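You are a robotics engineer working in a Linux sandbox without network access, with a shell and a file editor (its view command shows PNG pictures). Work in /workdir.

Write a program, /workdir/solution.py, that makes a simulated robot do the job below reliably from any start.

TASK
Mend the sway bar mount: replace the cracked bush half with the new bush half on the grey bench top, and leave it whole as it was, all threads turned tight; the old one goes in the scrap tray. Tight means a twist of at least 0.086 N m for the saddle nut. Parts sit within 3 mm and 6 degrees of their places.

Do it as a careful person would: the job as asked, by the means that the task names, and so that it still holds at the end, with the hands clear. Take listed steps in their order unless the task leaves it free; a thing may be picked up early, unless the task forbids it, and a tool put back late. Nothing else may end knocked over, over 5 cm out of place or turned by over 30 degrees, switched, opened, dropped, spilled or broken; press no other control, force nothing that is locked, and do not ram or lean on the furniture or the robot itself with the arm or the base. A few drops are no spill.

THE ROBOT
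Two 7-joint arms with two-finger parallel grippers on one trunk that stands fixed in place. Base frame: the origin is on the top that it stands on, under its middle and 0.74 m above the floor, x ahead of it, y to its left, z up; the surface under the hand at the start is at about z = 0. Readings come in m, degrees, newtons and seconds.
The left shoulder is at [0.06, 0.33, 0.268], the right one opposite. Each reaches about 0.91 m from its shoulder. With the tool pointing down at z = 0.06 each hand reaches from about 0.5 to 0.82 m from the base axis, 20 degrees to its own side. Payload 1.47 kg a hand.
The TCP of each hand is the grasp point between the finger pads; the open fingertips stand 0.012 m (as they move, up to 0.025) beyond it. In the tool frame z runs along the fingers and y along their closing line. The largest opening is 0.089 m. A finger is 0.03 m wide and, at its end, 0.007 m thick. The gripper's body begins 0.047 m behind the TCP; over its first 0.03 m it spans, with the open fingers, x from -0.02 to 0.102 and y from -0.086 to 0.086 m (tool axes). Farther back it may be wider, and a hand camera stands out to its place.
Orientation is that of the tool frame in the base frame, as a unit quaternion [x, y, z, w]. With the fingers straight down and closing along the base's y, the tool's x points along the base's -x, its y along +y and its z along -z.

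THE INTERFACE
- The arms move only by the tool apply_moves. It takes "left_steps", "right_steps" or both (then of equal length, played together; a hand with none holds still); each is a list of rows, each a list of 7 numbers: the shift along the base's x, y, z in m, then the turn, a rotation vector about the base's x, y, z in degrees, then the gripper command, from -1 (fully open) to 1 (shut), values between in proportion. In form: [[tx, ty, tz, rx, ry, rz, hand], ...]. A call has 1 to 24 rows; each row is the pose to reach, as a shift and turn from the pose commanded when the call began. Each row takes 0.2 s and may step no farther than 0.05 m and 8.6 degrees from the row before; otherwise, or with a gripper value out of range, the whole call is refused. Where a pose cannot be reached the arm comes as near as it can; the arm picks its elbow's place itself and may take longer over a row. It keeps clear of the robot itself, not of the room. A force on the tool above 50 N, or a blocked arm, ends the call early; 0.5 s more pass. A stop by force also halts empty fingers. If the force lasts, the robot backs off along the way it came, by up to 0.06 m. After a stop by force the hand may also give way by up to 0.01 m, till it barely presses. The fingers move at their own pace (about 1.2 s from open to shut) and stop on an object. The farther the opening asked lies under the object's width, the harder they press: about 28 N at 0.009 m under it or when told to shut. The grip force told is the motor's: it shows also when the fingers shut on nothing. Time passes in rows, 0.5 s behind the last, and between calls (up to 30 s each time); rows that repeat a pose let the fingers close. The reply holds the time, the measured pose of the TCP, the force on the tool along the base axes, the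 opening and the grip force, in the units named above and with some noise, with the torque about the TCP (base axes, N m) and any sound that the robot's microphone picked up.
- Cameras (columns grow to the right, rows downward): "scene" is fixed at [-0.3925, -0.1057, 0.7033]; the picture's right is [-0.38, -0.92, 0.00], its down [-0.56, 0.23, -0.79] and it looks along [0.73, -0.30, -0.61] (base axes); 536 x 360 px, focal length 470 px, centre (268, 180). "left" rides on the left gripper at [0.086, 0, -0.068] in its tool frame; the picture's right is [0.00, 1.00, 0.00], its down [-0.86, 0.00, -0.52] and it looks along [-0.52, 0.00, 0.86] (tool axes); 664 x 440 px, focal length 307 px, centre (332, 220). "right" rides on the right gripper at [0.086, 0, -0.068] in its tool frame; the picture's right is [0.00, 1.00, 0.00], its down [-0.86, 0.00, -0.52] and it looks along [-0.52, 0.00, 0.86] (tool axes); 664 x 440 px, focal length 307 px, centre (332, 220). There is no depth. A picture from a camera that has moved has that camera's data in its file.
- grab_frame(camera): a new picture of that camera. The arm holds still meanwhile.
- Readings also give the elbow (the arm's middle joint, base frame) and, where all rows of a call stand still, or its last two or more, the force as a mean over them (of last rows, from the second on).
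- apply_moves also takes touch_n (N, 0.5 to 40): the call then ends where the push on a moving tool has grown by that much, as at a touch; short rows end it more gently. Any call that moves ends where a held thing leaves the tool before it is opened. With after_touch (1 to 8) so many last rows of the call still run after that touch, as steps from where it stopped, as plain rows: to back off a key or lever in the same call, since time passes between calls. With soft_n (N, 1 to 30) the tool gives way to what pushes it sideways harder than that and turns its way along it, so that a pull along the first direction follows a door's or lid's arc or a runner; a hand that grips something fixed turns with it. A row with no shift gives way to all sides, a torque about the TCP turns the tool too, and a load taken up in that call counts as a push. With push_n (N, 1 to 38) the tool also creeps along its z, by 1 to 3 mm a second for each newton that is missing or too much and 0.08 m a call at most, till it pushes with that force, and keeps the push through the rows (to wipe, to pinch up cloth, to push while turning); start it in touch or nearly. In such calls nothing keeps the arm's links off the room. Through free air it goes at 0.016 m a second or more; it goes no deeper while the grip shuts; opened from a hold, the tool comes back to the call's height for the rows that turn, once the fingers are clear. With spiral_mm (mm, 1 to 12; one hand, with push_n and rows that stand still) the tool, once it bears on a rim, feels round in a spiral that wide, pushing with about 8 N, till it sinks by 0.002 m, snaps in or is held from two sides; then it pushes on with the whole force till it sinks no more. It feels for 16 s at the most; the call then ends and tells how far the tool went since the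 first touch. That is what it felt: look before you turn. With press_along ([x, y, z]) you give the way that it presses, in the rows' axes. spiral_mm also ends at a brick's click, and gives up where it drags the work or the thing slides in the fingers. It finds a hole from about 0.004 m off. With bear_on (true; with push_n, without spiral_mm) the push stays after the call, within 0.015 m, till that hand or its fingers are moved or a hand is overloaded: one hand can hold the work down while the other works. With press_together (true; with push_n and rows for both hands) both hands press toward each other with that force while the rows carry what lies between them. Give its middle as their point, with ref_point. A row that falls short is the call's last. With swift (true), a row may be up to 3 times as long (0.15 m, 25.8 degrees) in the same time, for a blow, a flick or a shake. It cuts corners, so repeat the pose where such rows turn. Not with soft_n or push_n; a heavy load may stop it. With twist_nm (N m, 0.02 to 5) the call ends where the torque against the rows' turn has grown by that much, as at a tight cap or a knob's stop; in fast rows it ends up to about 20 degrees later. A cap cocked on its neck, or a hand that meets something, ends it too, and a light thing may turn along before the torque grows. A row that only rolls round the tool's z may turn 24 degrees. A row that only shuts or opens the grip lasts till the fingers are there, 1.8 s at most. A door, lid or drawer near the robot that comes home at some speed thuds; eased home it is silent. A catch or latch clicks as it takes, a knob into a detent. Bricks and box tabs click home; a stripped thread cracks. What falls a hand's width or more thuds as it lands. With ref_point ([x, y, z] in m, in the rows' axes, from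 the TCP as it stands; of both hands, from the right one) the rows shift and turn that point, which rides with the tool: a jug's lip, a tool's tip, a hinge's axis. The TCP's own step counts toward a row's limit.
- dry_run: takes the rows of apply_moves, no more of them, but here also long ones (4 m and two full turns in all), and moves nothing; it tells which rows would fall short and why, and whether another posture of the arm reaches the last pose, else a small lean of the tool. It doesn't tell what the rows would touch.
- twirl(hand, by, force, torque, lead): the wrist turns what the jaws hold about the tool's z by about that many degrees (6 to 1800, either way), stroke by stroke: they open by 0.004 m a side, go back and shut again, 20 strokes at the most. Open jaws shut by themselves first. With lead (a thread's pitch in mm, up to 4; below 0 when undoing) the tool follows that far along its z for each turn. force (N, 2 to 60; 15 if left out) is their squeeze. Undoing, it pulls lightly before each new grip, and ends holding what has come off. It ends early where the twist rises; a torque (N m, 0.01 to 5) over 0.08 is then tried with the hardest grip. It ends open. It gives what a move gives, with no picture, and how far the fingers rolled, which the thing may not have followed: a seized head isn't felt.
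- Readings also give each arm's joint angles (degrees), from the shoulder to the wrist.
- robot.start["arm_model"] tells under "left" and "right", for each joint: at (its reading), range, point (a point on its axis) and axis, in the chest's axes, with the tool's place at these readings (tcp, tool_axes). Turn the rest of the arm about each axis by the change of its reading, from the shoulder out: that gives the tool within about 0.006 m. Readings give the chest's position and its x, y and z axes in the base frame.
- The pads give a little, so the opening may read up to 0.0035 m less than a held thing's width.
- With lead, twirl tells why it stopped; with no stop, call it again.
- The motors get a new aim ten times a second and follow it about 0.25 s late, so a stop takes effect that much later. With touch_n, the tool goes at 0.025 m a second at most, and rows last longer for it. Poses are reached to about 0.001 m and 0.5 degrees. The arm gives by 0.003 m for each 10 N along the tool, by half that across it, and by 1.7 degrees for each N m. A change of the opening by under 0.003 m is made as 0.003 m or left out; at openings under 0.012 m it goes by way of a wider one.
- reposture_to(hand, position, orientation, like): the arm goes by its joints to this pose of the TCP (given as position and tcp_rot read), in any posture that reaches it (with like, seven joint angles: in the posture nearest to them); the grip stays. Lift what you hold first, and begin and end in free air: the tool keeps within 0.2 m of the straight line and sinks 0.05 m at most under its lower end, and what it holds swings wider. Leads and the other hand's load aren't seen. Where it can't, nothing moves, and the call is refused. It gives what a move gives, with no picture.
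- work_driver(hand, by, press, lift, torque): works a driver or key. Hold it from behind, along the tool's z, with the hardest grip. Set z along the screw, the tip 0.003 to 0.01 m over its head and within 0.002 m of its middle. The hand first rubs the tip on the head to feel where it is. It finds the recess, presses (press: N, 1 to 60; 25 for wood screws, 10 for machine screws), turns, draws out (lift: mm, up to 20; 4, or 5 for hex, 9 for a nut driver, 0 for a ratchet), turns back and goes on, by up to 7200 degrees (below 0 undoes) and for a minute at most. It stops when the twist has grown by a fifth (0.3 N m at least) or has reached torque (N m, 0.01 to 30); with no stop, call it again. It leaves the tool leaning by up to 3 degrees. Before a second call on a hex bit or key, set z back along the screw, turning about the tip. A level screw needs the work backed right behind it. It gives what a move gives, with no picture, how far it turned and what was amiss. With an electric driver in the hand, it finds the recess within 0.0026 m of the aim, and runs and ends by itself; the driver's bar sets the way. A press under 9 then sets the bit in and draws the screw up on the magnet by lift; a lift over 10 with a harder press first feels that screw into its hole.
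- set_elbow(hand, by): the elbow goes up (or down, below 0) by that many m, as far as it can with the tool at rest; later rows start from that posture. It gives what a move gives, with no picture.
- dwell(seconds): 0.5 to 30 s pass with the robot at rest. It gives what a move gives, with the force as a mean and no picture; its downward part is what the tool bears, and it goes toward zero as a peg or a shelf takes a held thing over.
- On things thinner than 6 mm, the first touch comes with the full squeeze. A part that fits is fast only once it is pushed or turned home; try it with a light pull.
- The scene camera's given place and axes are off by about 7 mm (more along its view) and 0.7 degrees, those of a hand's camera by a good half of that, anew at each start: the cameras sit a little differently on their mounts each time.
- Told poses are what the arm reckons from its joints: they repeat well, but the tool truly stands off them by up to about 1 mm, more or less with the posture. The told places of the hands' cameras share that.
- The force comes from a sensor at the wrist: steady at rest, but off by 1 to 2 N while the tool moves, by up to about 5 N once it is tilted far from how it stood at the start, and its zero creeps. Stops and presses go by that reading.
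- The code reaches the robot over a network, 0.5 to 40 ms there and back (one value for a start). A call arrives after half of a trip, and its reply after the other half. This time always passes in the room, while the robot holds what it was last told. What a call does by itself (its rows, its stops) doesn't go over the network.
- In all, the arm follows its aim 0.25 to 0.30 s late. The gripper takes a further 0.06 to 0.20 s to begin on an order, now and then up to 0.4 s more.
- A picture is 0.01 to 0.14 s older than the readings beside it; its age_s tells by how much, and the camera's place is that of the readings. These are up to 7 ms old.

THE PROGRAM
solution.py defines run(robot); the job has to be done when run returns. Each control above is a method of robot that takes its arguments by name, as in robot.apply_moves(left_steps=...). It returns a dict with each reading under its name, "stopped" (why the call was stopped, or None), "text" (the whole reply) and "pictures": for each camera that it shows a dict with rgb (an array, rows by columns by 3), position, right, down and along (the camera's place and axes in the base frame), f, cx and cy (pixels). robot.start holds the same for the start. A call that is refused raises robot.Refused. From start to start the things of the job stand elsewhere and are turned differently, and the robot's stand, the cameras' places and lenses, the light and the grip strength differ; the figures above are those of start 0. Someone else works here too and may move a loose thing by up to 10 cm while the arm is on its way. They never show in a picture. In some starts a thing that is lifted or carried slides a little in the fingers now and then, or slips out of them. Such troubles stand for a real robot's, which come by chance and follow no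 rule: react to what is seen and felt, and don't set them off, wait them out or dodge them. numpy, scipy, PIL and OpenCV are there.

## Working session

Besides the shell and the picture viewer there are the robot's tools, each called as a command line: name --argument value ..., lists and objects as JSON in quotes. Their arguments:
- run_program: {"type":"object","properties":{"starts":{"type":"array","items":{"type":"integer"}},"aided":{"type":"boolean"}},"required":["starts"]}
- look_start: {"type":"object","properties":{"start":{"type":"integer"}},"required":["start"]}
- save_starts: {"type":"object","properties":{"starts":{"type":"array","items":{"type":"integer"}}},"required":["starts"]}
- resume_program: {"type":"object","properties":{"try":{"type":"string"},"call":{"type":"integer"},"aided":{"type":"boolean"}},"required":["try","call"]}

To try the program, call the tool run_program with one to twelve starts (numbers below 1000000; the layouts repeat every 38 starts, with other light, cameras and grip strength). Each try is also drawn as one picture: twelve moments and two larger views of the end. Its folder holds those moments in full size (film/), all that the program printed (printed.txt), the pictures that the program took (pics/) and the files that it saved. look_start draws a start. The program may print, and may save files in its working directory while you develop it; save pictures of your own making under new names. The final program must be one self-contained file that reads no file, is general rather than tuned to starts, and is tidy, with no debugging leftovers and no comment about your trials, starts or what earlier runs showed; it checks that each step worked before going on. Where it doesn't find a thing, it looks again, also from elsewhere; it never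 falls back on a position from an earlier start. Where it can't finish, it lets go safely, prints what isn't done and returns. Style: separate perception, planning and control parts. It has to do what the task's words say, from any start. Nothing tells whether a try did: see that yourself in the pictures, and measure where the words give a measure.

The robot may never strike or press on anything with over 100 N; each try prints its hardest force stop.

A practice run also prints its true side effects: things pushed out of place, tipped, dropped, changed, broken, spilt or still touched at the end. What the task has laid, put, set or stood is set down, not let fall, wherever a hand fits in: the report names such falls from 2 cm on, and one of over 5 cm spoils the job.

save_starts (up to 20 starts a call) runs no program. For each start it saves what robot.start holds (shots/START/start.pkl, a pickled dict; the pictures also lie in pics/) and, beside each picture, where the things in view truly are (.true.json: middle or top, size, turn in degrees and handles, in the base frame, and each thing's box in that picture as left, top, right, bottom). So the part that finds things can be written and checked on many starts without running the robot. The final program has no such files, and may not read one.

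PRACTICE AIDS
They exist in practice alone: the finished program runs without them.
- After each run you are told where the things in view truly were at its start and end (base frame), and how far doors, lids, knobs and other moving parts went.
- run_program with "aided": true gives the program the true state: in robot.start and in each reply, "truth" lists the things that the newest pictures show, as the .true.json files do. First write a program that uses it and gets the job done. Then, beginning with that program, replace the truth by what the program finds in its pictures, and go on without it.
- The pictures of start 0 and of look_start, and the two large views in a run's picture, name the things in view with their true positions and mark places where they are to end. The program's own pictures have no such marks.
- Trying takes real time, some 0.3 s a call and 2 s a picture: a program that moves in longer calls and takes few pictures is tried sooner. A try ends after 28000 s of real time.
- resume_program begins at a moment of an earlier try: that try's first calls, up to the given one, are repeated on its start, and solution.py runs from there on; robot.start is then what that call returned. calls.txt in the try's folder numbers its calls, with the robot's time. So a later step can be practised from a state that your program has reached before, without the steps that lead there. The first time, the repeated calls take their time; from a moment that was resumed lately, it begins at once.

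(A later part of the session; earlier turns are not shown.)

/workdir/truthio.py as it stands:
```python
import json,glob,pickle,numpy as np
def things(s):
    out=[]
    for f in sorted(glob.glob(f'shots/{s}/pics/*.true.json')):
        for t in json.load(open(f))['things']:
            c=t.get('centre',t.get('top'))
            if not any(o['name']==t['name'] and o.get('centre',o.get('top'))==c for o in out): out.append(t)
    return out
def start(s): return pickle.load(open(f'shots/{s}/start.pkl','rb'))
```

```bash
cd /workdir && cat src/h_hand.py src/i_job.py
```

```text
# ---------------------------------------------------------------------------- control: handling parts

class Hand:
    """The working arm's skills: looking, taking, carrying and setting down."""

    def __init__(self, arm, scene):
        self.arm, self.scene = arm, scene
        self.planner = Planner(arm, scene)
        self.hold = None
        self.gape = FULL_OPENING

    def look(self):
        return self.arm.picture(self.scene.camera_error)

    def expect(self, outcome, *wanted):
        if outcome == 'lost' and self.hold:
            self.scene.poses[self.hold.name] = self.arm.pose @ self.hold.pose
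            self.hold = None
            raise Mishap('it left the fingers')
        if outcome not in (wanted or ['done']):
            raise Mishap(f'a move ended as {outcome}')
        return outcome

    def travel(self, route, step=0.045):
        self.expect(self.arm.follow(thinned([self.arm.aim] + route), step))

    def go_to(self, goal):
        """Brings the empty hand to a pose, or as far above it as the things there ask for."""
        self.arm.asked = FULL_OPENING
        route = self.planner.route_to(goal)
        if route:
            self.travel(route)
        return bool(route)

    def view_over(self, point, z, strain=0.0, lean=0.0):
        yaw = bearing(point - self.arm.column) + POSTURES[self.arm.posture][1] + strain
        return pose_of(at_height(point, z), pointing_down(yaw) @ turned('y', lean))

    def take_posture(self, posture):
        """Changes the arm's posture high up and to the side, where nothing is in the way."""
        point = self.arm.column + 0.32 * heading(-30)
        hub = pose_of(at_height(point, 0.38), pointing_down(-30 + POSTURES[posture][1]))
        if self.arm.posture != posture and self.go_to(self.view_over(point, 0.38)):
            self.arm.change_posture(posture, hub)
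        note('posture', self.arm.posture, self.arm.reading('joint angles'))

    def withdraw(self):
        self.travel(self.planner.free_routes(self.arm.aim)[0][:1], 0.015)

    def locate(self, name):
        """Sees where a thing is: from here if it can, else from above and from farther off."""
        pictures = [self.look()]
        if self.scene.check(name, pictures):
            return
        centre = self.scene.middle(name)
        for z, strain, extent in ((0.2, 0, 0.13), (0.2, 70, 0.13), (0.26, -70, 0.2), (0.34, 30, 0.35), (0.34, -30, 0.45)):
            if self.go_to(self.view_over(centre, z, strain)):
                pictures = pictures[-2:] + [self.look()]
                if self.scene.search(name, pictures, extent):
                    return
        raise Trouble(f'the {name} is nowhere to be seen')

    def two_views(self, point):
        """Pictures of a place from two sides."""
        self.arm.asked = FULL_OPENING
        first = float(np.clip(self.arm.wound, -65, 65))
        pictures = []
        for strain in (first, first - math.copysign(75, first)):
            if self.go_to(self.view_over(point, 0.12, strain)):
                pictures.append(self.look())
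        return pictures

    def measure(self, name):
        """Sees just how a thing sits in the mount."""
        pictures = self.two_views(self.scene.middle(name))
        if len(pictures) < 2 or not self.scene.measure(name, pictures):
            self.locate(name)

    def reach_for(self, name, choose):
        """Grips a part, seen afresh from above, as a planning function chooses. Tells whether there is a way."""
        for _ in range(4):
            self.arm.asked = FULL_OPENING
            plan = choose()
            if not plan:
                return False
            _, hold, route = plan
            self.travel(route)
            before = self.scene.poses[name]
            self.locate(name)
            shift, turn = misfit(KINDS[name], self.scene.poses[name], before)
            if shift < 0.005 and turn < 6 and np.linalg.norm(difference(self.arm.aim, route[-1])) < 0.01:
                self.close_on(hold.tool_for(nearest_twin(KINDS[name], self.scene.poses[name], before)), hold)
                return True
        raise Mishap(f'the {name} is never where it was')

    def close_on(self, tool, hold):
        upward = unit(UP - tool[:3, 1] * tool[2, 1])
        above = pose_of(tool[:3, 3] + upward * (self.arm.aim[2, 3] - tool[2, 3]), tool[:3, :3])
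        self.arm.asked = self.gape = hold.gape
        self.expect(self.arm.play(filled([self.arm.aim, above], 0.02, 8.0) + [above] * 4))
        self.expect(self.arm.follow([tool], 0.004, touch_n=6), 'done', 'touch')
        if self.arm.aim[2, 3] - tool[2, 3] > 0.003:
            raise Mishap(f'the fingers met something on their way to the {hold.name}')
        self.arm.open_to(0)
        note('grip', hold.name, self.arm.opening, self.arm.force, self.arm.wound, 1000 * difference(tool, self.arm.pose)[:3])
        if not self.fits(hold):
            raise Mishap(f'the fingers did not close on the {hold.name} as they should')
        part = tool @ hold.pose
        part[:3, 3] += tool[:3, 1] * (tool[:3, 1] @ (self.arm.pose - tool)[:3, 3])
        self.hold = hold._replace(pose=np.linalg.inv(pose_of(self.arm.pose[:3, 3], tool[:3, :3])) @ part)
        if KINDS[hold.name].squash < 1 and self.arm.opening < hold.grip.width - 0.004:
            self.hold = self.hold._replace(squash=self.arm.opening / hold.grip.width)

    def fits(self, hold):
        """Whether the fingers stand as they should on this part."""
        return hold.grip.width * KINDS[hold.name].squash - 0.004 < self.arm.opening < 1.12 * hold.grip.width

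    def see_hold(self):
        """Sees how the part lies in the fingers. Gives the picture."""
        name, picture = self.hold.name, self.look()
        shape = KINDS[name].shape
        if self.hold.squash < 1:
            shape = shape.squashed(self.hold.grip.axis, self.arm.opening / self.hold.grip.width)
        seen = find_held(shape, picture.tool @ self.hold.pose, picture, self.scene.bodies(name))
        note('held', name, seen, 1000 * difference(self.hold.pose, np.linalg.inv(picture.tool) @ seen.pose))
        if self.arm.opening < 0.008:
            self.expect('lost')
        if seen.score > SURE - 0.1:
            self.hold = self.hold._replace(pose=np.linalg.inv(picture.tool) @ seen.pose)
        self.scene.poses[name] = picture.tool @ self.hold.pose
        return picture

    def carry(self, places_for):
        """Carries the held part to above one of its places. Gives the part's pose there, or None if there is no way."""
        plan = self.planner.delivery(self.hold, places_for(self.hold), self.arm.aim, self.arm.wound)
        if not plan:
            return None
        place, route = plan
        self.travel(route[:1], 0.008)
        self.travel(route, 0.02)
        return place @ self.hold.pose

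    def feel_down(self, tool, beyond, touch=4.0):
        """Lowers the hand onto a pose, and a little beyond, till it touches. Gives how far above the pose it is."""
        above = raised(tool, max(self.arm.aim[2, 3] - tool[2, 3], 0))
        if np.linalg.norm(difference(self.arm.aim, above) * [1, 1, 1, 0.05, 0.05, 0.05]) > 3e-4:
            self.expect(self.arm.play(filled([self.arm.aim, above], 0.01, 4.0) + [above]))
        outcome = self.expect(self.arm.follow([raised(tool, -beyond)], 0.002, touch_n=touch), 'done', 'touch')
        note('down', outcome, 1000 * difference(tool, self.arm.pose)[:3], self.arm.force)
        return self.arm.pose[2, 3] - tool[2, 3]

    def lower(self, goal):
        """Lowers the held part toward a pose till it bears on something. Gives how far above that pose it is."""
        tool = self.hold.tool_for(goal)
        gap = self.feel_down(tool, 0.012)
        if gap > 0.002:
            gap = self.feel_down(tool, 0.012, 6.0)
        if gap < -0.011:
            raise Mishap(f'the {self.hold.name} meets nothing')
        return gap

    def let_go(self, pose):
        """Opens the fingers on a part that rests at about this pose, and gets clear."""
        self.scene.poses[self.hold.name] = pose
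        self.hold = None
        self.arm.open_to(self.gape)
        self.withdraw()

    def set_aside(self):
        """Lays the held part on a free spot of the bench."""
        goal = self.carry(self.planner.on_bench)
        if goal is None:
            raise Trouble(f'there is no place to lay the {self.hold.name}')
        name = self.hold.name
        self.see_hold()
        if self.lower(goal) > 0.008:
            raise Mishap('something lies on that spot')
        self.let_go(goal)
        self.locate(name)

    def take(self, name, places_for):
        """Takes a part so that it can go to one of its places, if need be by way of the bench or another posture."""
        for _ in range(5):
            if self.hold or self.reach_for(name, lambda: self.planner.transfer(name, places_for)):
                return
            if self.reach_for(name, lambda: self.planner.transfer(name, self.planner.on_bench)):
                self.set_aside()
                if self.planner.transfer(name, places_for):
                    continue
            self.take_posture('plain' if self.arm.posture == 'tucked' else 'tucked')
        raise Trouble(f'the {name} is out of reach')

    def bring(self, name, places_for):
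        """Brings a part to above one of its places. Gives its pose there."""
        self.take(name, places_for)
        goal = self.carry(places_for)
        if goal is None:
            self.set_aside()
            raise Mishap(f'the {name} needs another grip')
        return goal

    def aim_at_seat(self, goal):
        """The seated pose of the held part, as a fresh picture of part and mount gives it."""
        name = self.hold.name
        offset = self.scene.mount_offset(self.see_hold(), name)
        note('offset', 1000 * difference(goal, offset @ goal))
        return offset @ goal

    def recover(self):
        """After a mishap: gets clear, and keeps what is still held."""
        if self.hold and self.fits(self.hold):
            start = self.arm.aim
            self.travel(self.planner.laden_routes(start, self.arm.wound, start, self.hold)[0][:1], 0.008)
        else:
            self.hold = None
            self.arm.open_to(max(self.gape, self.arm.asked))
            self.withdraw()
# ---------------------------------------------------------------------------- control: the job

TIGHTEN_TO = 0.15  # N m, well over the least twist asked for
THREAD_LENGTH = 0.008
RIMS_APART = 0.041  # the opening at which the fingertips stand on both rims of a bush half
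PECKS = 0.0009 * np.array([(0, 0), (0, 0), (0, 1), (0, -1), (1, 0), (-1, 0)])  # shifts to try when a part does not go in
STROKE_RISE = PITCH * STROKE / 360
SURVEY = [  # rounds of views: azimuth and distance from the arm's column, and the hand's lean
    [(62, 0.33, 25), (25, 0.33, 25), (-20, 0.33, 25)],
    [(0, 0.25, 0), (45, 0.25, 0), (85, 0.26, 15), (-50, 0.3, 20)],
    [(-30, 0.42, 35), (15, 0.42, 35), (55, 0.45, 20)],
]
CLOSE_VIEWS = [(0.22, 0, 15), (0.14, -65, 0), (0.14, 0, 0), (0.14, 65, 0), (0.18, 30, -12)]  # height, strain, lean


class Job:
    def __init__(self, robot):
        self.arm, self.idle = Arm(robot, 'right'), Arm(robot, 'left')
        self.scene = Scene([np.zeros(3), self.arm.column, self.idle.column])
        self.hand = Hand(self.arm, self.scene)
        self.planner = self.hand.planner

    def steps(self):
        """What is to be done, in its order."""
        steps = [('find the things', self.survey), ('measure the mount', self.measure)]
        steps += [(f'take the {name} off', partial(self.take_off, name)) for name in NUTS + ['clamp', 'upper half', 'bar']]
        steps += [('lay the cracked half in the tray', self.scrap)]
        steps += [(f'fit the {name}', partial(self.fit, name)) for name in ('new half', 'bar', 'upper half', 'clamp')]
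        steps += [(f'tighten the {name}', partial(self.screw_on, name)) for name in NUTS]
        return steps + [('check the mount', self.inspect)]

    def attempt(self, step):
        for _ in range(8):
            try:
                return step()
            except Mishap as mishap:
                note('MISHAP', mishap)
                last = mishap
                self.hand.recover()
        raise Trouble(last)

    def park_idle_arm(self, azimuth):
        """Draws the idle hand in, high up, and swings it round its column."""
        idle, start = self.idle, self.idle.aim
        first = bearing(start[:3, 3] - idle.column)
        high = raised(start, 0.42 - start[2, 3])
        drawn = pose_of(idle.column + 0.25 * heading(first) + 0.42 * UP, start[:3, :3])
        idle.follow([high, drawn] + (sweep(drawn, idle.column, azimuth - first, 8.0) if azimuth else []), 0.045)

    def survey(self):
        self.park_idle_arm(None)
        self.hand.travel([raised(self.arm.aim, max(0.38 - self.arm.aim[2, 3], 0))])
        pictures = []
        for views in SURVEY:
            self.scene.poses = {}
            for azimuth, radius, lean in views:
                if self.hand.go_to(self.hand.view_over(self.arm.column + radius * heading(azimuth), 0.38, 0, lean)):
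                    pictures.append(self.hand.look())
            missing = self.scene.survey(pictures, self.arm.column + 0.28 * heading(30), 0.55)
            if not missing:
                return
        if missing != ['leaflet']:
            raise Trouble(f'the {missing[-1]} is nowhere to be seen')

    def measure(self):
        mount = self.scene.middle('stand')
        if np.linalg.norm((mount - self.idle.column)[:2]) < 0.45:
            self.park_idle_arm(bearing(mount - self.idle.column) + 200)
        self.hand.take_posture('tucked' if np.linalg.norm((mount - self.arm.column)[:2]) < 0.3 else 'plain')
        pictures = []
        for z, strain, lean in CLOSE_VIEWS:
            if self.hand.go_to(self.hand.view_over(mount, z, strain, lean)):
                pictures.append(self.hand.look())
        if not self.scene.calibrate(pictures):
            raise Mishap('the mount does not show well enough')
        note('mount at', self.scene.poses['stand'][:3, 3], bearing(self.scene.poses['stand'][:, 0]), 1000 * difference(np.eye(4), self.scene.camera_error))

    def take_off(self, name):
        hand = self.hand
        if self.scene.is_on_stud(name) and not hand.hold:
            self.unscrew(name)
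        hand.take(name, self.planner.on_bench)
        hand.set_aside()

    def scrap(self):
        hand = self.hand
        goal = hand.bring('cracked half', self.planner.in_tray)
        before, picture = self.scene.poses['tray'], hand.see_hold()
        if not self.scene.check('tray', [picture]) or misfit(KINDS['tray'], self.scene.poses['tray'], before)[0] > 0.012:
            hand.set_aside()
            hand.locate('tray')
            raise Mishap('the tray has moved')
        if hand.lower(goal) > 0.006:
            raise Mishap('the cracked half does not reach the floor of the tray')
        hand.let_go(goal)
        hand.locate('cracked half')
        if not self.scene.is_over_tray(self.scene.middle('cracked half')):
            raise Mishap('the cracked half is not in the tray')

    def fit(self, name):
        hand = self.hand
        goal = hand.bring(name, self.planner.on_seat)
        goal = nearest_twin(KINDS[name], self.scene.seat(name), goal)
        for x, y in PECKS:
            seat = hand.aim_at_seat(goal)
            target = seat @ pose_of((x, y, 0))
            if self.sink_in(target) if hand.hold.grip is BY_THE_RIMS else self.lay_in(target):
                hand.measure(name)
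                if not self.scene.is_seated(name):
                    raise Mishap(f'the {name} does not sit right')
                return
            hand.travel([raised(self.arm.aim, 0.004)])
        hand.set_aside()
        raise Mishap(f'the {name} does not go home')

    def lay_in(self, seat):
        """Lowers the held part onto its seat and lets go if it gets there."""
        if self.hand.lower(seat) > (0.002 if self.hand.hold.squash == 1 else 0.015):
            return False
        self.hand.let_go(seat)
        return True

    def sink_in(self, seat):
        """Lowers the half into its seat as far as the fingers can go, lets it spring open there and presses it home."""
        hand = self.hand
        tool = hand.hold.tool_for(seat)
        tool = raised(tool, self.planner.crowding(tool, hand.hold))
        if hand.feel_down(tool, 0.0) > 0.002:
            return False
        hand.let_go(seat)
        self.arm.open_to(RIMS_APART)
        on_rims = pose_of(seat[:3, 3] + tip_reach(RIMS_APART) * UP, pointing_down(tool_yaw(tool)))
        if hand.feel_down(on_rims, 0.008, 12.0) > 0.002:
            raise Mishap('the new half stands proud of its seat')
        hand.withdraw()
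        self.arm.open_to(FULL_OPENING)
        return True

    def regrip(self, start):
        """The poses and openings that let a nut go, roll the hand back to a pose and grip again."""
        aim = self.arm.aim
        angle = wrap(tool_yaw(start) - tool_yaw(aim))
        over = rolled(start, -angle)
        poses = [aim] + filled([aim, over], 0.01, 6.0) + rolling(over, angle) + [start] * 2
        return poses, [self.hand.gape] * (len(poses) - 1) + [0]

    def work_nut(self, poses, openings=None, **options):
        outcome = self.hand.expect(self.arm.play(poses, openings, **options), 'done', 'twist')
        hold = self.hand.hold
        self.scene.poses[hold.name] = self.arm.aim @ hold.pose
        if not self.hand.fits(hold):
            raise Mishap(f'the fingers lost the flats of the {hold.name}')
        return outcome

    def stroke(self, start, angle):
        """Takes a new grip at a pose and turns the nut by an angle, anticlockwise as seen from above."""
        poses, openings = self.regrip(start)
        turn = rolling(start, angle)
        turn.append(raised(turn[-1], PITCH * angle / 360))
        self.work_nut(poses + turn, openings + [0] * len(turn))

    def comes_free(self):
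        """Pulls lightly on the held nut. Tells whether it follows."""
        before, aim = self.arm.force[2], self.arm.aim
        self.hand.expect(self.arm.play([raised(aim, 0.003)] * 3))
        note('pull', before, self.arm.force[2])
        if abs(self.arm.force[2] - before) < 4.0:
            return True
        self.hand.expect(self.arm.play([aim]))
        return False

    def unscrew(self, name):
        hand = self.hand
        if not hand.reach_for(name, lambda: self.planner.wrenching(name, STROKE)):
            hand.take_posture('plain' if self.arm.posture == 'tucked' else 'tucked')
            raise Mishap(f'the {name} is out of reach')
        start = self.arm.aim
        for _ in range(24):
            self.stroke(start, STROKE)
            start = raised(start, STROKE_RISE)
            if (self.scene.poses[name] - self.scene.seat(name))[2, 3] > THREAD_LENGTH - 0.0015 and self.comes_free():
                return
        raise Mishap(f'the {name} does not come off')

    def start_thread(self, name):
        """Sets a nut on its stud and turns it till it holds. Gives how far above its seat it then is."""
        hand, arm = self.hand, self.arm
        seat = hand.aim_at_seat(hand.bring(name, self.planner.on_seat))
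        rise = hand.lower(seat)
        if abs(rise - THREAD_LENGTH) < 0.004:
            start = raised(arm.aim, -0.0008)
            turn = sweep(start, seat[:3, 3], -STROKE, 8.0, -STROKE_RISE)
            hand.expect(arm.play([start] + turn + turn[-1:]))
            if not self.comes_free():
                self.scene.poses[name] = raised(seat, THREAD_LENGTH - STROKE_RISE)
                return tool_yaw(start)
        hand.recover()
        hand.set_aside()
        raise Mishap(f'the {name} did not take the thread')

    def screw_on(self, name):
        hand, arm = self.hand, self.arm
        yaw = self.start_thread(name)
        nut = self.scene.poses[name]
        axis, rise, grip = at_height(nut[:3, 3], self.scene.seat(name)[2, 3]), THREAD_LENGTH - STROKE_RISE, hand.hold.grip
        upright = pose_of(axis + (NUT.shape.middle[2] - grip.depth + tip_reach(grip.width)) * UP, pointing_down(yaw))
        while rise > 0.002:
            self.stroke(raised(upright, rise), -STROKE)
            note('stroke', rise * 1000, arm.twist, arm.force)
            rise -= STROKE_RISE
        for _ in range(12):
            self.work_nut(*self.regrip(raised(upright, rise)))
            rest = arm.twist
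            outcome = self.work_nut(rolling(arm.aim, -STROKE, 8.0), twist_nm=0.06)
            note('stroke', outcome, rise * 1000, rest, arm.twist, arm.force)
            if outcome == 'twist':
                break
            rise = max(rise - STROKE_RISE, 0)
        if wrap(tool_yaw(arm.aim) - yaw) < 25 - STROKE:
            self.work_nut(*self.regrip(rolled(arm.aim, 60)))
        twists = [0, 0]
        while min(twists[-2:]) < TIGHTEN_TO and len(twists) < 24:
            self.work_nut([rolled(arm.aim, -1.2)] * 2)
            twists.append(arm.twist - rest)
        note('twists', np.array(twists))
        hand.let_go(pose_of(axis, self.scene.poses[name][:3, :3]))
        hand.locate(name)
        if min(twists[-2:]) < TIGHTEN_TO or not self.scene.is_seated(name):
            raise Trouble(f'the {name} is not tight')

    def inspect(self):
        self.hand.go_to(self.hand.view_over(self.scene.middle('stand'), 0.2))
        picture = self.hand.look()
        for name in ['clamp', 'upper half', 'bar'] + NUTS:
            self.scene.check(name, [picture])


def run(robot):
    job = Job(robot)
    steps = job.steps()
    for index, (words, step) in enumerate(steps):
        note('STEP', words, job.arm.reply['clock'], job, index)
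        try:
            job.attempt(step)
        except (Trouble, Mishap) as trouble:
            print(f'Stopped: {trouble}. Not done: ' + '; '.join(words for words, _ in steps[index:]) + '.')
            return
    print('The mount is mended.')
```

```bash
cd /workdir && cat devnote.py resume.py ed.py dev.py lay.py; ls runs
```

```text
import time as _time
_LOG=open('log.txt','w'); _T0=_time.time()
def note(*items):
    out=[]
    if items[0]=='STEP':
        import pickle; job,index=items[-2:]; items=items[:-2]+(index,)
        pickle.dump(dict(poses=job.scene.poses,seats=job.scene.seats,err=job.scene.camera_error,posture=job.arm.posture,mounts=job.arm.camera_mounts,aim=job.arm.aim,asked=job.arm.asked,clock=job.arm.reply['clock']),open(f'state{index}.pkl','wb'))
    for i in items:
        if isinstance(i,Sighting): i='%s y%.1f t%.1f e%.2f c%.2f n%d s%.2f'%(i.pose[:3,3].round(4),bearing(i.pose[:,0]),math.degrees(math.acos(np.clip(i.pose[2,2],-1,1))),i.edges,i.colour,i.count,i.score)
        elif isinstance(i,np.ndarray): i=i.round(4 if np.abs(i).max()<.6 else 1).tolist()
        elif isinstance(i,float): i=round(i,4)
        out.append(str(i))
    print(' '.join(out),file=_LOG,flush=True)
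    if items[0] in ('MISHAP',): print(' '.join(out))
_play=Arm.play
def _logged(self,*a,**k):
    o=_play(self,*a,**k)
    if o not in ('done','touch','twist'): note('!!',o,self.reply['stopped'],[v for key,v in self.reply.items() if 'reach' in key])
    for key in self.reply:
        if 'sound' in key or 'heard' in key: note('sound',self.reply[key])
    return o
Arm.play=_logged
_can=Arm.can_follow
def _canlog(self,poses):
    poses=list(poses); box=[]; robot=self.robot
    class Spy:
        Refused=robot.Refused
        def dry_run(s,**k):
            try: r=robot.dry_run(**k)
            except robot.Refused as e: box.append('REFUSED '+str(e)); raise
            box.append(r['text']); return r
    self.robot=Spy()
    try: ok=_can(self,poses)
    finally: self.robot=robot
    if not ok: note('no:',poses[-1][:3,3],round(self.strain(poses[-1])),box[0][:260].replace('\n',' '))
    return ok
Arm.can_follow=_canlog
_pic=Arm.picture
def _piclog(self,*a,**k):
    p=_pic(self,*a,**k); note('pic t=%.1f real=%.0f'%(self.reply['clock'],_time.time()-_T0)); return p
Arm.picture=_piclog
"""resume.py RUN STEP : builds solution.py that goes on from that step; prints the call number"""
import sys,glob,pickle,os,re
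d=glob.glob(f'runs/{sys.argv[1]}*')[0]; k=int(sys.argv[2]); st=pickle.load(open(f'{d}/state{k}.pkl','rb'))
calls=[(int(l.split()[0]),float(l.split()[1]),l.split()[3]) for l in open(d+'/calls.txt')]
c=[n for n,t,w in calls if t<=st['clock']+.051 and w!='grab_frame' and w!='dry_run'][-1]
open('/tmp/res.py','w').write(f'''
_steps=Job.steps
def _resumed(job):
    import pickle; st=pickle.loads({pickle.dumps(st)!r})
    job.scene.poses,job.scene.seats,job.scene.camera_error=st['poses'],st['seats'],st['err']
    job.arm.posture,job.arm.camera_mounts,job.arm.aim,job.arm.asked=st['posture'],st['mounts'],st['aim'],st['asked']
    return [(w,(f if {k}<=i<{sys.argv[3] if len(sys.argv)>3 else 99} else (lambda:None))) for i,(w,f) in enumerate(_steps(job))]
Job.steps=_resumed
_init=Arm.__init__
def _arm_init(self,robot,side):
    if 'arm_model' not in robot.start:
        robot.start['arm_model']={{'right':{{'point':[[.06,-.33,0]]}},'left':{{'point':[[.06,.33,0]]}}}}; robot.start.setdefault('chest position',[0,0,.268])
    _init(self,robot,side)
Arm.__init__=_arm_init
''')
os.system('./build.sh devnote.py /tmp/res.py'); print(os.path.basename(d),'call',c)
def sub(f,a,b,n=1):
    f='/workdir/src/'+f if '/' not in f else f
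    s=open(f).read(); assert s.count(a)>=1,(f,a[:60]); open(f,'w').write(s.replace(a,b) if n==0 else s.replace(a,b,n))
def between(f,a,b,new):
    """replaces from the text a up to (not including) the text b"""
    f='/workdir/src/'+f; s=open(f).read(); i=s.index(a); j=s.index(b,i+1) if b else len(s); open(f,'w').write(s[:i]+new+s[j:])
import glob,json,time,pickle,sys
for _f in sorted(glob.glob('/workdir/src/[a-z]*_*.py')): exec(compile(open(_f).read(),_f,'exec'))
from mont import mont
def shot(f):
    c=json.load(open(f.replace('.png','.json'))); c={k:np.array(v) for k,v in c.items()}; c['rgb']=cv2.imread(f)[...,::-1].copy(); return c
CAM=pose_of([.0865,0,-.068],Rot.from_matrix(np.column_stack([[0,1,0],[-.857,0,-.515],[-.515,0,.857]])).as_matrix())
def pic(f,err=None,w=.0888):
    p=Picture(shot(f) if isinstance(f,str) else f,err)
    if abs(p.focal-306.6)<.2: p.blockers=[(finger_shape(w),p.told@np.linalg.inv(CAM))]
    return p
def overlay(pic,bodies,s=2,box=None,gamma=1.4):
    im=(255*(pic.rgb/255)**(1/gamma)).astype('u1'); im=cv2.resize(im,None,fx=s,fy=s,interpolation=cv2.INTER_CUBIC)
    allp=[]
    for i,(sh,po) in enumerate(bodies):
        p,w=pic.outline(sh,po,bodies[:i]+bodies[i+1:])
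        uv=pic.project(p); allp.append(uv)
        for u,v in (uv+.5)*s-.5: cv2.circle(im,(int(round(u)),int(round(v))),1,[(0,255,0),(0,255,255),(255,0,255),(80,120,255),(255,255,255)][i%5],-1)
    if isinstance(box,str):
        a=np.vstack(allp); box=np.r_[np.maximum(a.min(0)-20,0),a.max(0)+20].astype(int)
    if box is not None: im=im[box[1]*s:box[3]*s,box[0]*s:box[2]*s]
    return im
def show(s):
    if s is None: return 'None'
    return '%s yaw %.1f tilt %.1f  e %.2f c %.2f n %d s %.2f'%(s.pose[:3,3].round(4),bearing(s.pose[:,0]),math.degrees(math.acos(np.clip(s.pose[2,2],-1,1))),s.edges,s.colour,s.count,s.score)
from truthio import *
def layout(s):
    T=things(s); L={}
    for t in T:
        c=t.get('centre',t.get('top'))
        n=t['name']
        if n=='bush half' and c[2]<.03: n='spare'
        L.setdefault(n,(np.array(c),t.get('yaw')))
    return L
if __name__=='__main__':
  for s in range(38):
    L=layout(s)
    print(s,' | '.join('%s %.3f %.3f %4.0f'%(n[:5],L[n][0][0],L[n][0][1],L[n][1]) if n in L else n+' ?' for n in ('saddle clamp','spare','scrap tray','leaflet')))
002_start1
004_start3
005_start3
006_start3
007_start3
008_start27
009_start27
010_start3
011_start3
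012_start3
013_start3
014_start3
015_start3
016_start0
016_start10
016_start12
016_start15
016_start17
016_start20
016_start27
016_start3
016_start33
016_start35
016_start36
016_start9
017_start0
018_start0
019_start0
020_start0
020_start15
020_start27
021_start0
022_start0
023_start0
024_start0
025_start0
026_start0
027_start0
```

View /workdir/runs/025_start0/film.png

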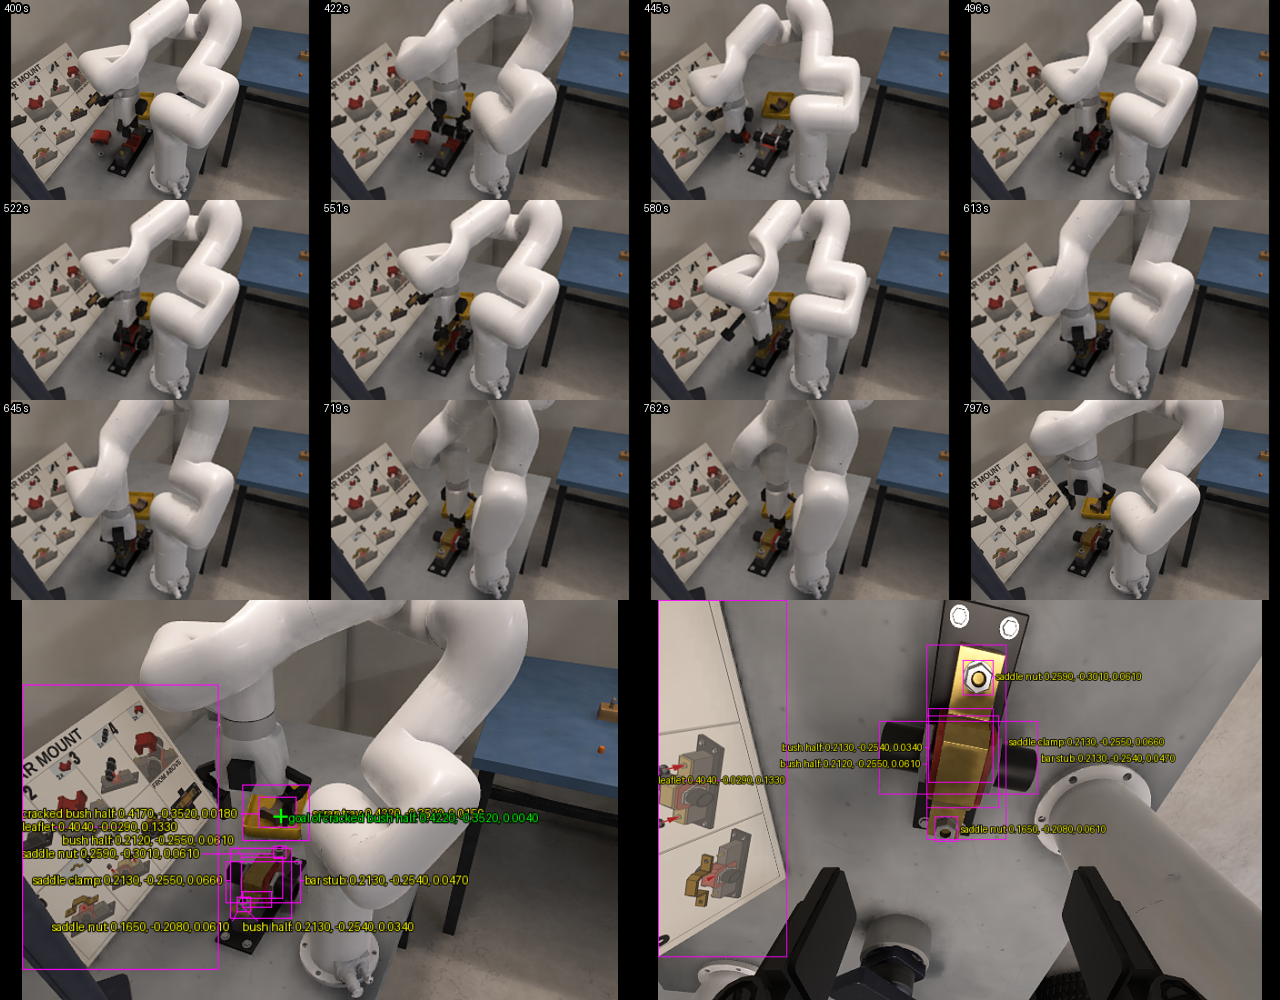

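```bash
cd /workdir && python3 lay.py; cat runs/020_start0/log.txt | grep -v '^pic' | cut -c1-200 | head -150
```

```text
0 saddl 0.212 -0.255  -45 | spare 0.204 -0.476   85 | scrap 0.422 -0.352  152 | leafl 0.404 -0.029  -42
1 saddl 0.212 -0.255  -45 | spare 0.262 -0.457 -160 | scrap 0.513 -0.337  -54 | leafl 0.290 -0.056  -44
2 saddl 0.212 -0.255  -45 | spare 0.241 -0.507 -102 | scrap 0.400 -0.399   12 | leafl 0.311 -0.036  -43
3 saddl 0.212 -0.255  -45 | spare 0.248 -0.391 -146 | scrap 0.532 -0.321  -70 | leafl 0.342 -0.043  -44
4 saddl 0.212 -0.255  -45 | spare 0.224 -0.444  -36 | scrap 0.487 -0.406  -32 | leafl 0.350 -0.024  -38
5 saddl 0.212 -0.255  -45 | spare 0.222 -0.468 -131 | scrap 0.445 -0.399   -8 | leafl 0.268 -0.018  -47
6 saddl 0.212 -0.255  -45 | spare 0.292 -0.520  142 | scrap 0.540 -0.318  -18 | leafl 0.372 -0.015  -54
7 saddl 0.212 -0.255  -45 | spare 0.331 -0.486  -79 | scrap 0.466 -0.355  -70 | leafl 0.322 -0.002  -48
8 saddl 0.212 -0.255  -45 | spare 0.195 -0.456  -97 | scrap 0.407 -0.351  136 | leafl 0.510 -0.108  -45
9 saddl 0.212 -0.255  -45 | spare 0.320 -0.270  -44 | scrap 0.307 -0.510   30 | leafl 0.412 -0.035  -49
10 saddl 0.177 -0.219  -45 | spare 0.256 -0.373  -52 | scrap 0.427 -0.452  -23 | leafl 0.288 0.000  -57
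11 saddl 0.212 -0.255  -45 | spare 0.263 -0.445    1 | scrap 0.406 -0.392  -52 | leafl 0.357 0.012  -39
12 saddl 0.170 0.070  -90 | spare 0.015 -0.206  133 | scrap 0.185 -0.115 -174 | leafl 0.502 0.159  -89
13 saddl 0.212 -0.255  -45 | spare 0.255 -0.464 -163 | scrap 0.369 -0.541 -127 | leafl 0.347 -0.081  -45
14 saddl 0.212 -0.255  -45 | spare 0.331 -0.352  -88 | scrap 0.474 -0.511  -29 | leafl 0.392 -0.046  -41
15 saddl 0.212 -0.255  -45 | spare 0.193 -0.396   58 | scrap 0.376 -0.437  -61 | leafl 0.344 -0.101  -51
16 saddl 0.212 -0.255  -45 | spare 0.248 -0.517  -33 | scrap 0.418 -0.402  -51 | leafl 0.470 -0.121  -55
17 saddl 0.212 -0.255  -45 | spare 0.321 -0.194   60 | scrap 0.374 -0.508  -79 | leafl 0.513 -0.126  -49
18 saddl 0.212 -0.255  -45 | spare 0.215 -0.419  147 | scrap 0.412 -0.370  -36 | leafl 0.401 -0.039  -34
19 saddl 0.212 -0.255  -45 | spare 0.186 -0.448  111 | scrap 0.444 -0.538  -56 | leafl 0.465 -0.045  -41
20 saddl 0.170 -0.030  -90 | spare 0.018 -0.182  -31 | scrap 0.256 -0.291  -95 | leafl 0.492 -0.118  -95
21 saddl 0.212 -0.255  -45 | spare 0.296 -0.508   20 | scrap 0.559 -0.367  -26 | leafl 0.329 -0.024  -60
22 saddl 0.212 -0.255  -45 | spare 0.367 -0.333  -72 | scrap 0.437 -0.454  -44 | leafl 0.472 -0.073  -35
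23 saddl 0.212 -0.255  -45 | spare 0.301 -0.395   82 | scrap 0.454 -0.482   49 | leafl 0.377 -0.083  -29
24 saddl 0.212 -0.255  -45 | spare 0.250 -0.481  -91 | scrap 0.427 -0.336  -42 | leafl 0.522 -0.121  -38
25 saddl 0.212 -0.255  -45 | spare 0.236 -0.523  -85 | scrap 0.375 -0.403 -148 | leafl 0.373 -0.010  -38
26 saddl 0.212 -0.255  -45 | spare 0.209 -0.390  -17 | scrap 0.355 -0.536 -141 | leafl 0.413 -0.050  -38
27 saddl 0.170 0.170  -90 | spare 0.109 -0.007 -107 | scrap 0.236 -0.177  -73 | leafl 0.464 0.248  -79
28 saddl 0.212 -0.255  -45 | spare 0.320 -0.272  -61 | scrap 0.407 -0.425  -21 | leafl 0.331 0.002  -48
29 saddl 0.212 -0.255  -45 | spare 0.197 -0.389  -95 | scrap 0.337 -0.482   76 | leafl 0.361 -0.033  -54
30 saddl 0.212 -0.255  -45 | spare 0.370 -0.355   52 | scrap 0.399 -0.519  -42 | leafl 0.382 0.003  -53
31 saddl 0.212 -0.255  -45 | spare 0.233 -0.427 -144 | scrap 0.441 -0.506  -32 | leafl 0.370 0.017  -37
32 saddl 0.177 -0.219  -45 | spare 0.288 -0.456   -8 | scrap 0.505 -0.367  -45 | leafl 0.347 -0.001  -59
33 saddl 0.212 -0.255  -45 | spare 0.190 -0.437    7 | scrap 0.568 -0.340   -8 | leafl 0.270 -0.001  -51
34 saddl 0.212 -0.255  -45 | spare 0.166 -0.452   -1 | scrap 0.377 -0.428   26 | leafl 0.438 -0.093  -61
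35 saddl 0.170 0.170  -90 | spare 0.008 -0.116  118 | scrap 0.213 -0.090  -81 | leafl 0.474 0.250  -82
36 saddl 0.212 -0.255  -45 | spare 0.366 -0.348  -48 | scrap 0.345 -0.526    2 | leafl 0.403 -0.128  -58
37 saddl 0.212 -0.255  -45 | spare 0.291 -0.493  -73 | scrap 0.484 -0.290  -83 | leafl 0.300 0.010  -40
STEP find the things 0.0 0
mount [ 0.2081 -0.2575  0.0006] y135.4 t0.0 e0.61 c0.88 n3327 s0.70
leaflet [ 0.3984 -0.0334  0.0023] y-42.1 t0.1 e0.73 c0.83 n587 s0.76
tray [ 0.4167 -0.3522 -0.    ] y150.2 t0.0 e0.71 c0.88 n349 s0.77
new half [ 0.198  -0.4741  0.0287] y84.6 t0.0 e0.57 c0.75 n373 s0.63
STEP measure the mount 17.5 1
posture tucked [75.9, -29.9, -72.2, 94.6, 151.8, -94.8, -86.4]
view [ 2.076e-01 -2.510e-01  1.000e-04] y-44.9 t0.4 e0.82 c0.84 n855 s0.83
view [ 0.2149 -0.2477  0.0013] y-44.9 t0.8 e0.77 c0.97 n1088 s0.84
view [ 0.212  -0.2544 -0.0008] y-45.3 t0.3 e0.80 c0.94 n820 s0.85
view [ 0.2123 -0.255   0.0009] y-45.2 t0.2 e0.74 c0.97 n1052 s0.82
view [ 0.2127 -0.2558  0.0009] y-45.2 t0.4 e0.78 c0.96 n947 s0.84
view [ 0.2128 -0.2556  0.001 ] y-44.9 t0.6 e0.82 c0.84 n855 s0.83
view [ 0.2127 -0.2549  0.0006] y-44.9 t0.4 e0.77 c0.97 n1088 s0.84
view [ 2.121e-01 -2.548e-01 -2.000e-04] y-44.9 t0.2 e0.80 c0.94 n820 s0.85
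view [ 2.123e-01 -2.549e-01  2.000e-04] y-44.9 t0.2 e0.74 c0.97 n1052 s0.82
view [ 2.125e-01 -2.553e-01  2.000e-04] y-44.8 t0.2 e0.78 c0.96 n947 s0.84
mount at [0.2125, -0.255, 0.0002] -44.889 [0.7, -5.1, -2.6, 4.0, 0.5, 0.8]
STEP take the first nut off 51.5 2
first nut [ 0.1659 -0.2086  0.0544] y-44.7 t0.1 e0.74 c0.74 n126 s0.74
grip first nut 0.0168 [1.4, -0.0, 0.1] -63.5727 [-0.2, -0.1, 0.6]
pull 0.4 -9.05
pull 0.5 0.01
held first nut [ 0.2251 -0.149   0.0225] y36.6 t0.3 e0.61 c0.61 n73 s0.61 [-0.9, -0.0, 0.0, -0.2, 2.8, 0.2]
down touch [-0.1, -0.1, 0.6] [0.2, 0.3, 0.8]
first nut [ 0.2264 -0.1485 -0.    ] y35.3 t0.0 e0.76 c0.76 n126 s0.76
STEP take the second nut off 149.9 3
second nut [ 0.2592 -0.3013  0.0542] y-45.7 t0.1 e0.71 c0.71 n127 s0.71
grip second nut 0.0171 [0.5, -0.7, 0.0] -83.961 [-0.0829, -0.1358, -0.5282]
pull 1.6 -7.83
pull 1.7 -8.32
pull 1.2 -8.36
pull 0.2 -0.33
held second nut [ 0.3193 -0.2416  0.0101] y39.8 t0.1 e0.65 c0.65 n75 s0.65 [1.0, -0.0, 0.0, 0.2, 0.1, -0.2]
down touch [-0.4, -0.1, 1.2] [-0.2, 0.2, 0.7]
second nut [ 0.3182 -0.2412  0.    ] y41.3 t0.0 e0.77 c0.77 n128 s0.77
STEP take the clamp off 256.5 4
clamp [ 0.2124 -0.2545  0.0492] y-44.8 t0.1 e0.82 c0.99 n262 s0.88
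grip clamp 0.0692 [-0.1, 0.3, 0.7] 78.8785 [0.0096, 0.2978, -0.2757]
held clamp [ 0.2875 -0.4193  0.0104] y160.3 t0.4 e0.82 c1.00 n279 s0.88 [0.0, 0.0, -0.2, -1.7, 5.8, -1.6]
down touch [-0.8, 0.0, 0.9] [0.0, 0.3, -2.2]
clamp [ 2.871e-01 -4.195e-01  1.000e-04] y159.7 t0.0 e0.82 c0.99 n310 s0.88
STEP take the upper half off 282.6 5
upper half [ 0.2122 -0.2549  0.0489] y135.4 t180.0 e0.74 c0.98 n149 s0.82
grip upper half 0.058 [0.06, 0.14, 0.3] 79.0982 [0.3331, 0.3369, -0.3905]
held upper half [ 0.3031 -0.1648  0.0455] y60.4 t179.5 e0.81 c0.95 n141 s0.85 [-0.2, -0.1, 0.2, 2.7, 4.9, -0.6]
down touch [1.0, -0.5, 0.4] [-0.2, -0.1, 0.4]
upper half [ 3.032e-01 -1.653e-01 -1.000e-04] y60.0 t180.0 e0.75 c0.99 n178 s0.83
STEP take the bar off 311.9 6
bar [ 0.2121 -0.2549  0.0482] y-44.9 t2.7 e0.81 c1.00 n174 s0.87
grip bar 0.0608 [-0.4, -0.0, 0.9] -10.6538 [0.0876, 0.2926, 0.4713]
held bar [ 0.3471 -0.5236  0.0317] y-99.4 t0.4 e0.83 c1.00 n181 s0.88 [-0.0, -0.3, 0.2, -6.7, -0.6, -8.1]
down touch [-0.4542, 0.5066, 0.2862] [-0.1, 0.5, -2.7]
bar [ 0.3463 -0.5241  0.0228] y-100.3 t0.1 e0.81 c1.00 n185 s0.87
STEP lay the cracked half in the tray 335.4 7
cracked half [ 0.2121 -0.2555  0.0489] y-44.6 t0.1 e0.87 c1.00 n143 s0.91
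grip cracked half 0.044 [-0.05, 0.14, 0.21] -10.6849 [0.3951, 0.1299, -0.3056]
held cracked half [ 0.4161 -0.3516  0.0684] y-60.2 t0.5 e0.82 c0.95 n144 s0.86 [-0.2, -0.0, 0.0, 0.1, -0.3, 1.6]
tray [ 4.236e-01 -3.521e-01 -1.000e-04] y150.2 t0.0 e0.55 c0.97 n93 s0.69
down touch [-0.1661, 0.1871, 0.5634] [0.1, 0.1, 0.5]
cracked half [ 0.4162 -0.3519  0.0327] y-60.2 t0.0 e0.82 c0.87 n175 s0.83
STEP fit the new half 360.5 8
new half [ 0.2041 -0.4766  0.0286] y84.9 t0.0 e0.87 c1.00 n186 s0.91
new half [ 0.2043 -0.4769  0.0285] y85.0 t0.0 e0.87 c1.00 n186 s0.92
grip new half 0.0409 [0.2, 0.4, 2.7] -79.5621 [0.8, -0.2, 1.7]
held new half [ 0.2125 -0.2549  0.1029] y-44.6 t0.0 e0.79 c0.89 n124 s0.83 [-0.5, 0.0, -0.1, 0.5, 1.1, -3.5]
stand [ 2.123e-01 -2.552e-01  2.000e-04] y-44.9 t0.0 e0.64 c0.98 n390 s0.75
offset [-0.1835, -0.1839, -0.0291, 0.3859, 0.2117, 0.3066]
down done [0.5634, 0.428, -0.3413] [0.2, 0.0, -0.3]
down done [0.8, 0.9, -6.1] [-0.7, 1.6, 7.1]
new half [ 0.2124 -0.2547  0.0489] y-43.9 t0.0 e0.81 c1.00 n178 s0.87
STEP fit the bar 401.3 9
bar [ 0.3466 -0.5244  0.0228] y-100.2 t3.0 e0.79 c1.00 n195 s0.86
grip bar 0.0608 [0.0, 0.1, 2.2] -5.8103 [0.8, 0.5, 0.8]
held bar [ 0.2118 -0.2543  0.093 ] y-44.2 t3.2 e0.83 c1.00 n181 s0.88 [-0.5, -0.3, 0.1, -3.3, 55.7, -14.3]
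stand [ 0.212  -0.2548  0.0003] y-44.8 t0.1 e0.77 c0.89 n291 s0.81
offset [-0.5, 0.2, 0.0, -0.7, -0.1, 1.0]
down touch [0.0, 0.7, -0.3] [-0.3, 0.2, -3.4]
bar [ 0.2122 -0.2546  0.0482] y-44.4 t6.4 e0.78 c0.98 n176 s0.85
MISHAP the bar does not sit right
bar [ 0.212  -0.2544  0.0481] y-44.5 t6.7 e0.76 c0.98 n177 s0.83
grip bar 0.0613 [0.1, -0.1, 0.9] -10.8513 [0.0, -0.6, 1.1]
held bar [ 0.2124 -0.2546  0.0932] y-44.7 t0.4 e0.81 c0.99 n170 s0.87 [-0.4, -0.3, 0.2, -5.7, 1.4, -10.3]
stand [ 0.2119 -0.2547  0.0003] y-44.9 t0.1 e0.78 c0.84 n316 s0.80
offset [-0.6, 0.3, 0.1, -0.8, -0.4, 0.4]
down touch [-0.2231, -0.1712, 0.5319] [0.0, 0.0, -4.3]
bar [ 0.2122 -0.2544  0.0483] y-44.7 t6.9 e0.76 c0.95 n171 s0.82
MISHAP the bar does not sit right
bar [ 0.2124 -0.2543  0.0481] y-44.5 t7.2 e0.71 c0.97 n175 s0.79
grip bar 0.0608 [-0.3, -0.1, 1.1] -10.8835 [0.24, -0.1392, 0.4545]
held bar [ 0.212  -0.2549  0.092 ] y-43.9 t0.9 e0.81 c0.99 n164 s0.87 [-0.7, -0.3, 0.2, -8.7, 1.4, -12.6]
stand [ 0.2125 -0.2552  0.0004] y-44.9 t0.1 e0.78 c0.85 n324 s0.80
offset [0.1, -0.1, 0.1, -1.0, -0.7, 0.2]
down touch [-0.2127, 0.3303, 0.5314] [-0.4, 0.3, -3.6]
bar [ 0.2127 -0.2536  0.0484] y-44.7 t7.0 e0.76 c0.95 n171 s0.82
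MISHAP the bar does not sit right
bar [ 0.2131 -0.2538  0.0482] y-44.6 t6.8 e0.73 c0.98 n177 s0.81
grip bar 0.0608 [-0.2, -0.2, 1.2] -11.1604 [0.276, -0.3313, 0.4204]
held bar [ 0.2122 -0.2544  0.0914] y-44.1 t0.9 e0.80 c0.99 n163 s0.86 [-1.0, -0.2, 1.0, -11.5, 11.0, -12.1]
stand [ 0.2124 -0.2553  0.0004] y-44.9 t0.1 e0.74 c0.85 n324 s0.78
offset [-0.1, -0.3, 0.1, -0.8, -0.7, 0.2]
down touch [-0.0, -0.2, 1.0] [-0.3, 0.3, -4.0]
bar [ 0.2122 -0.2541  0.0484] y-44.6 t6.8 e0.78 c0.95 n167 s0.84
MISHAP the bar does not sit right
bar [ 0.2125 -0.2546  0.0482] y-44.5 t5.9 e0.70 c0.97 n178 s0.79
grip bar 0.0608 [-0.2, 0.1, 1.6] -11.0026 [0.8, 0.2, 0.6]
held bar [ 0.2127 -0.2542  0.0926] y-44.4 t0.8 e0.80 c0.99 n163 s0.86 [-0.8, -0.3, 0.1, -7.5, 1.6, -10.7]
stand [ 2.121e-01 -2.546e-01  2.000e-04] y-44.9 t0.1 e0.78 c0.84 n318 s0.80
offset [-0.3911, 0.4418, -0.0217, -0.4032, -0.0303, 0.4168]
down touch [1.0, -0.0, 0.3] [0.0, 0.5, -3.0]
bar [ 0.2126 -0.2536  0.0482] y-44.6 t6.9 e0.80 c0.95 n172 s0.85
MISHAP the bar does not sit right
bar [ 0.2126 -0.2543  0.0481] y-44.5 t7.2 e0.73 c0.97 n176 s0.81
grip bar 0.0613 [-0.0, 0.3, 1.0] -10.8724 [-0.0911, 0.3128, 0.3795]
held bar [ 0.2119 -0.2542  0.0926] y-44.3 t0.3 e0.76 c0.99 n171 s0.84 [-0.7, -0.2, 0.2, -7.0, -0.8, -9.5]
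stand [ 0.2122 -0.2554  0.0004] y-44.9 t0.1 e0.77 c0.83 n317 s0.79
offset [-0.3, -0.3, 0.2, -0.7, -0.5, 0.4]
down touch [-1.0, 0.0, 0.2] [-0.4, 0.0, -2.9]
bar [ 0.211  -0.2556  0.0484] y-44.6 t7.1 e0.78 c0.95 n171 s0.83
MISHAP the bar does not sit right
bar [ 0.2108 -0.2555  0.0483] y-44.4 t7.3 e0.69 c0.95 n174 s0.78
grip bar 0.0608 [-0.2, -0.4, 0.7] -10.6204 [1.0, -0.3, 0.6]
held bar [ 0.2135 -0.2542  0.0921] y-44.6 t1.2 e0.82 c0.99 n164 s0.87 [-0.4, -0.3, 0.8, -6.1, 22.5, -10.6]
stand [ 0.2124 -0.2552  0.0004] y-44.9 t0.1 e0.78 c0.83 n320 s0.80
offset [-0.1, -0.1, 0.1, -0.9, -0.8, 0.3]
down touch [0.565, 0.3516, 0.2854] [-0.3, 0.5, -3.0]
bar [ 0.2129 -0.2537  0.0484] y-44.7 t6.6 e0.77 c0.96 n167 s0.83
MISHAP the bar does not sit right
bar [ 0.2128 -0.2535  0.0483] y-44.5 t6.3 e0.73 c0.96 n177 s0.81
grip bar 0.0608 [-0.2, 0.1, 1.2] -11.1707 [0.281, -0.501, 0.3862]
held bar [ 0.2122 -0.2543  0.0915] y-44.0 t2.2 e0.77 c0.98 n165 s0.84 [-0.5, -0.1, 1.0, -17.1, -39.7, -10.8]
stand [ 0.2126 -0.2552  0.0004] y-44.8 t0.1 e0.74 c0.83 n323 s0.77
offset [0.1, -0.2, 0.1, -0.6, -0.5, 1.5]
down touch [-0.4, -0.1, 0.6] [-0.4, 0.1, -4.2]
bar [ 0.2127 -0.2538  0.0484] y-44.6 t5.7 e0.75 c0.94 n178 s0.82
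MISHAP the bar does not sit right
```

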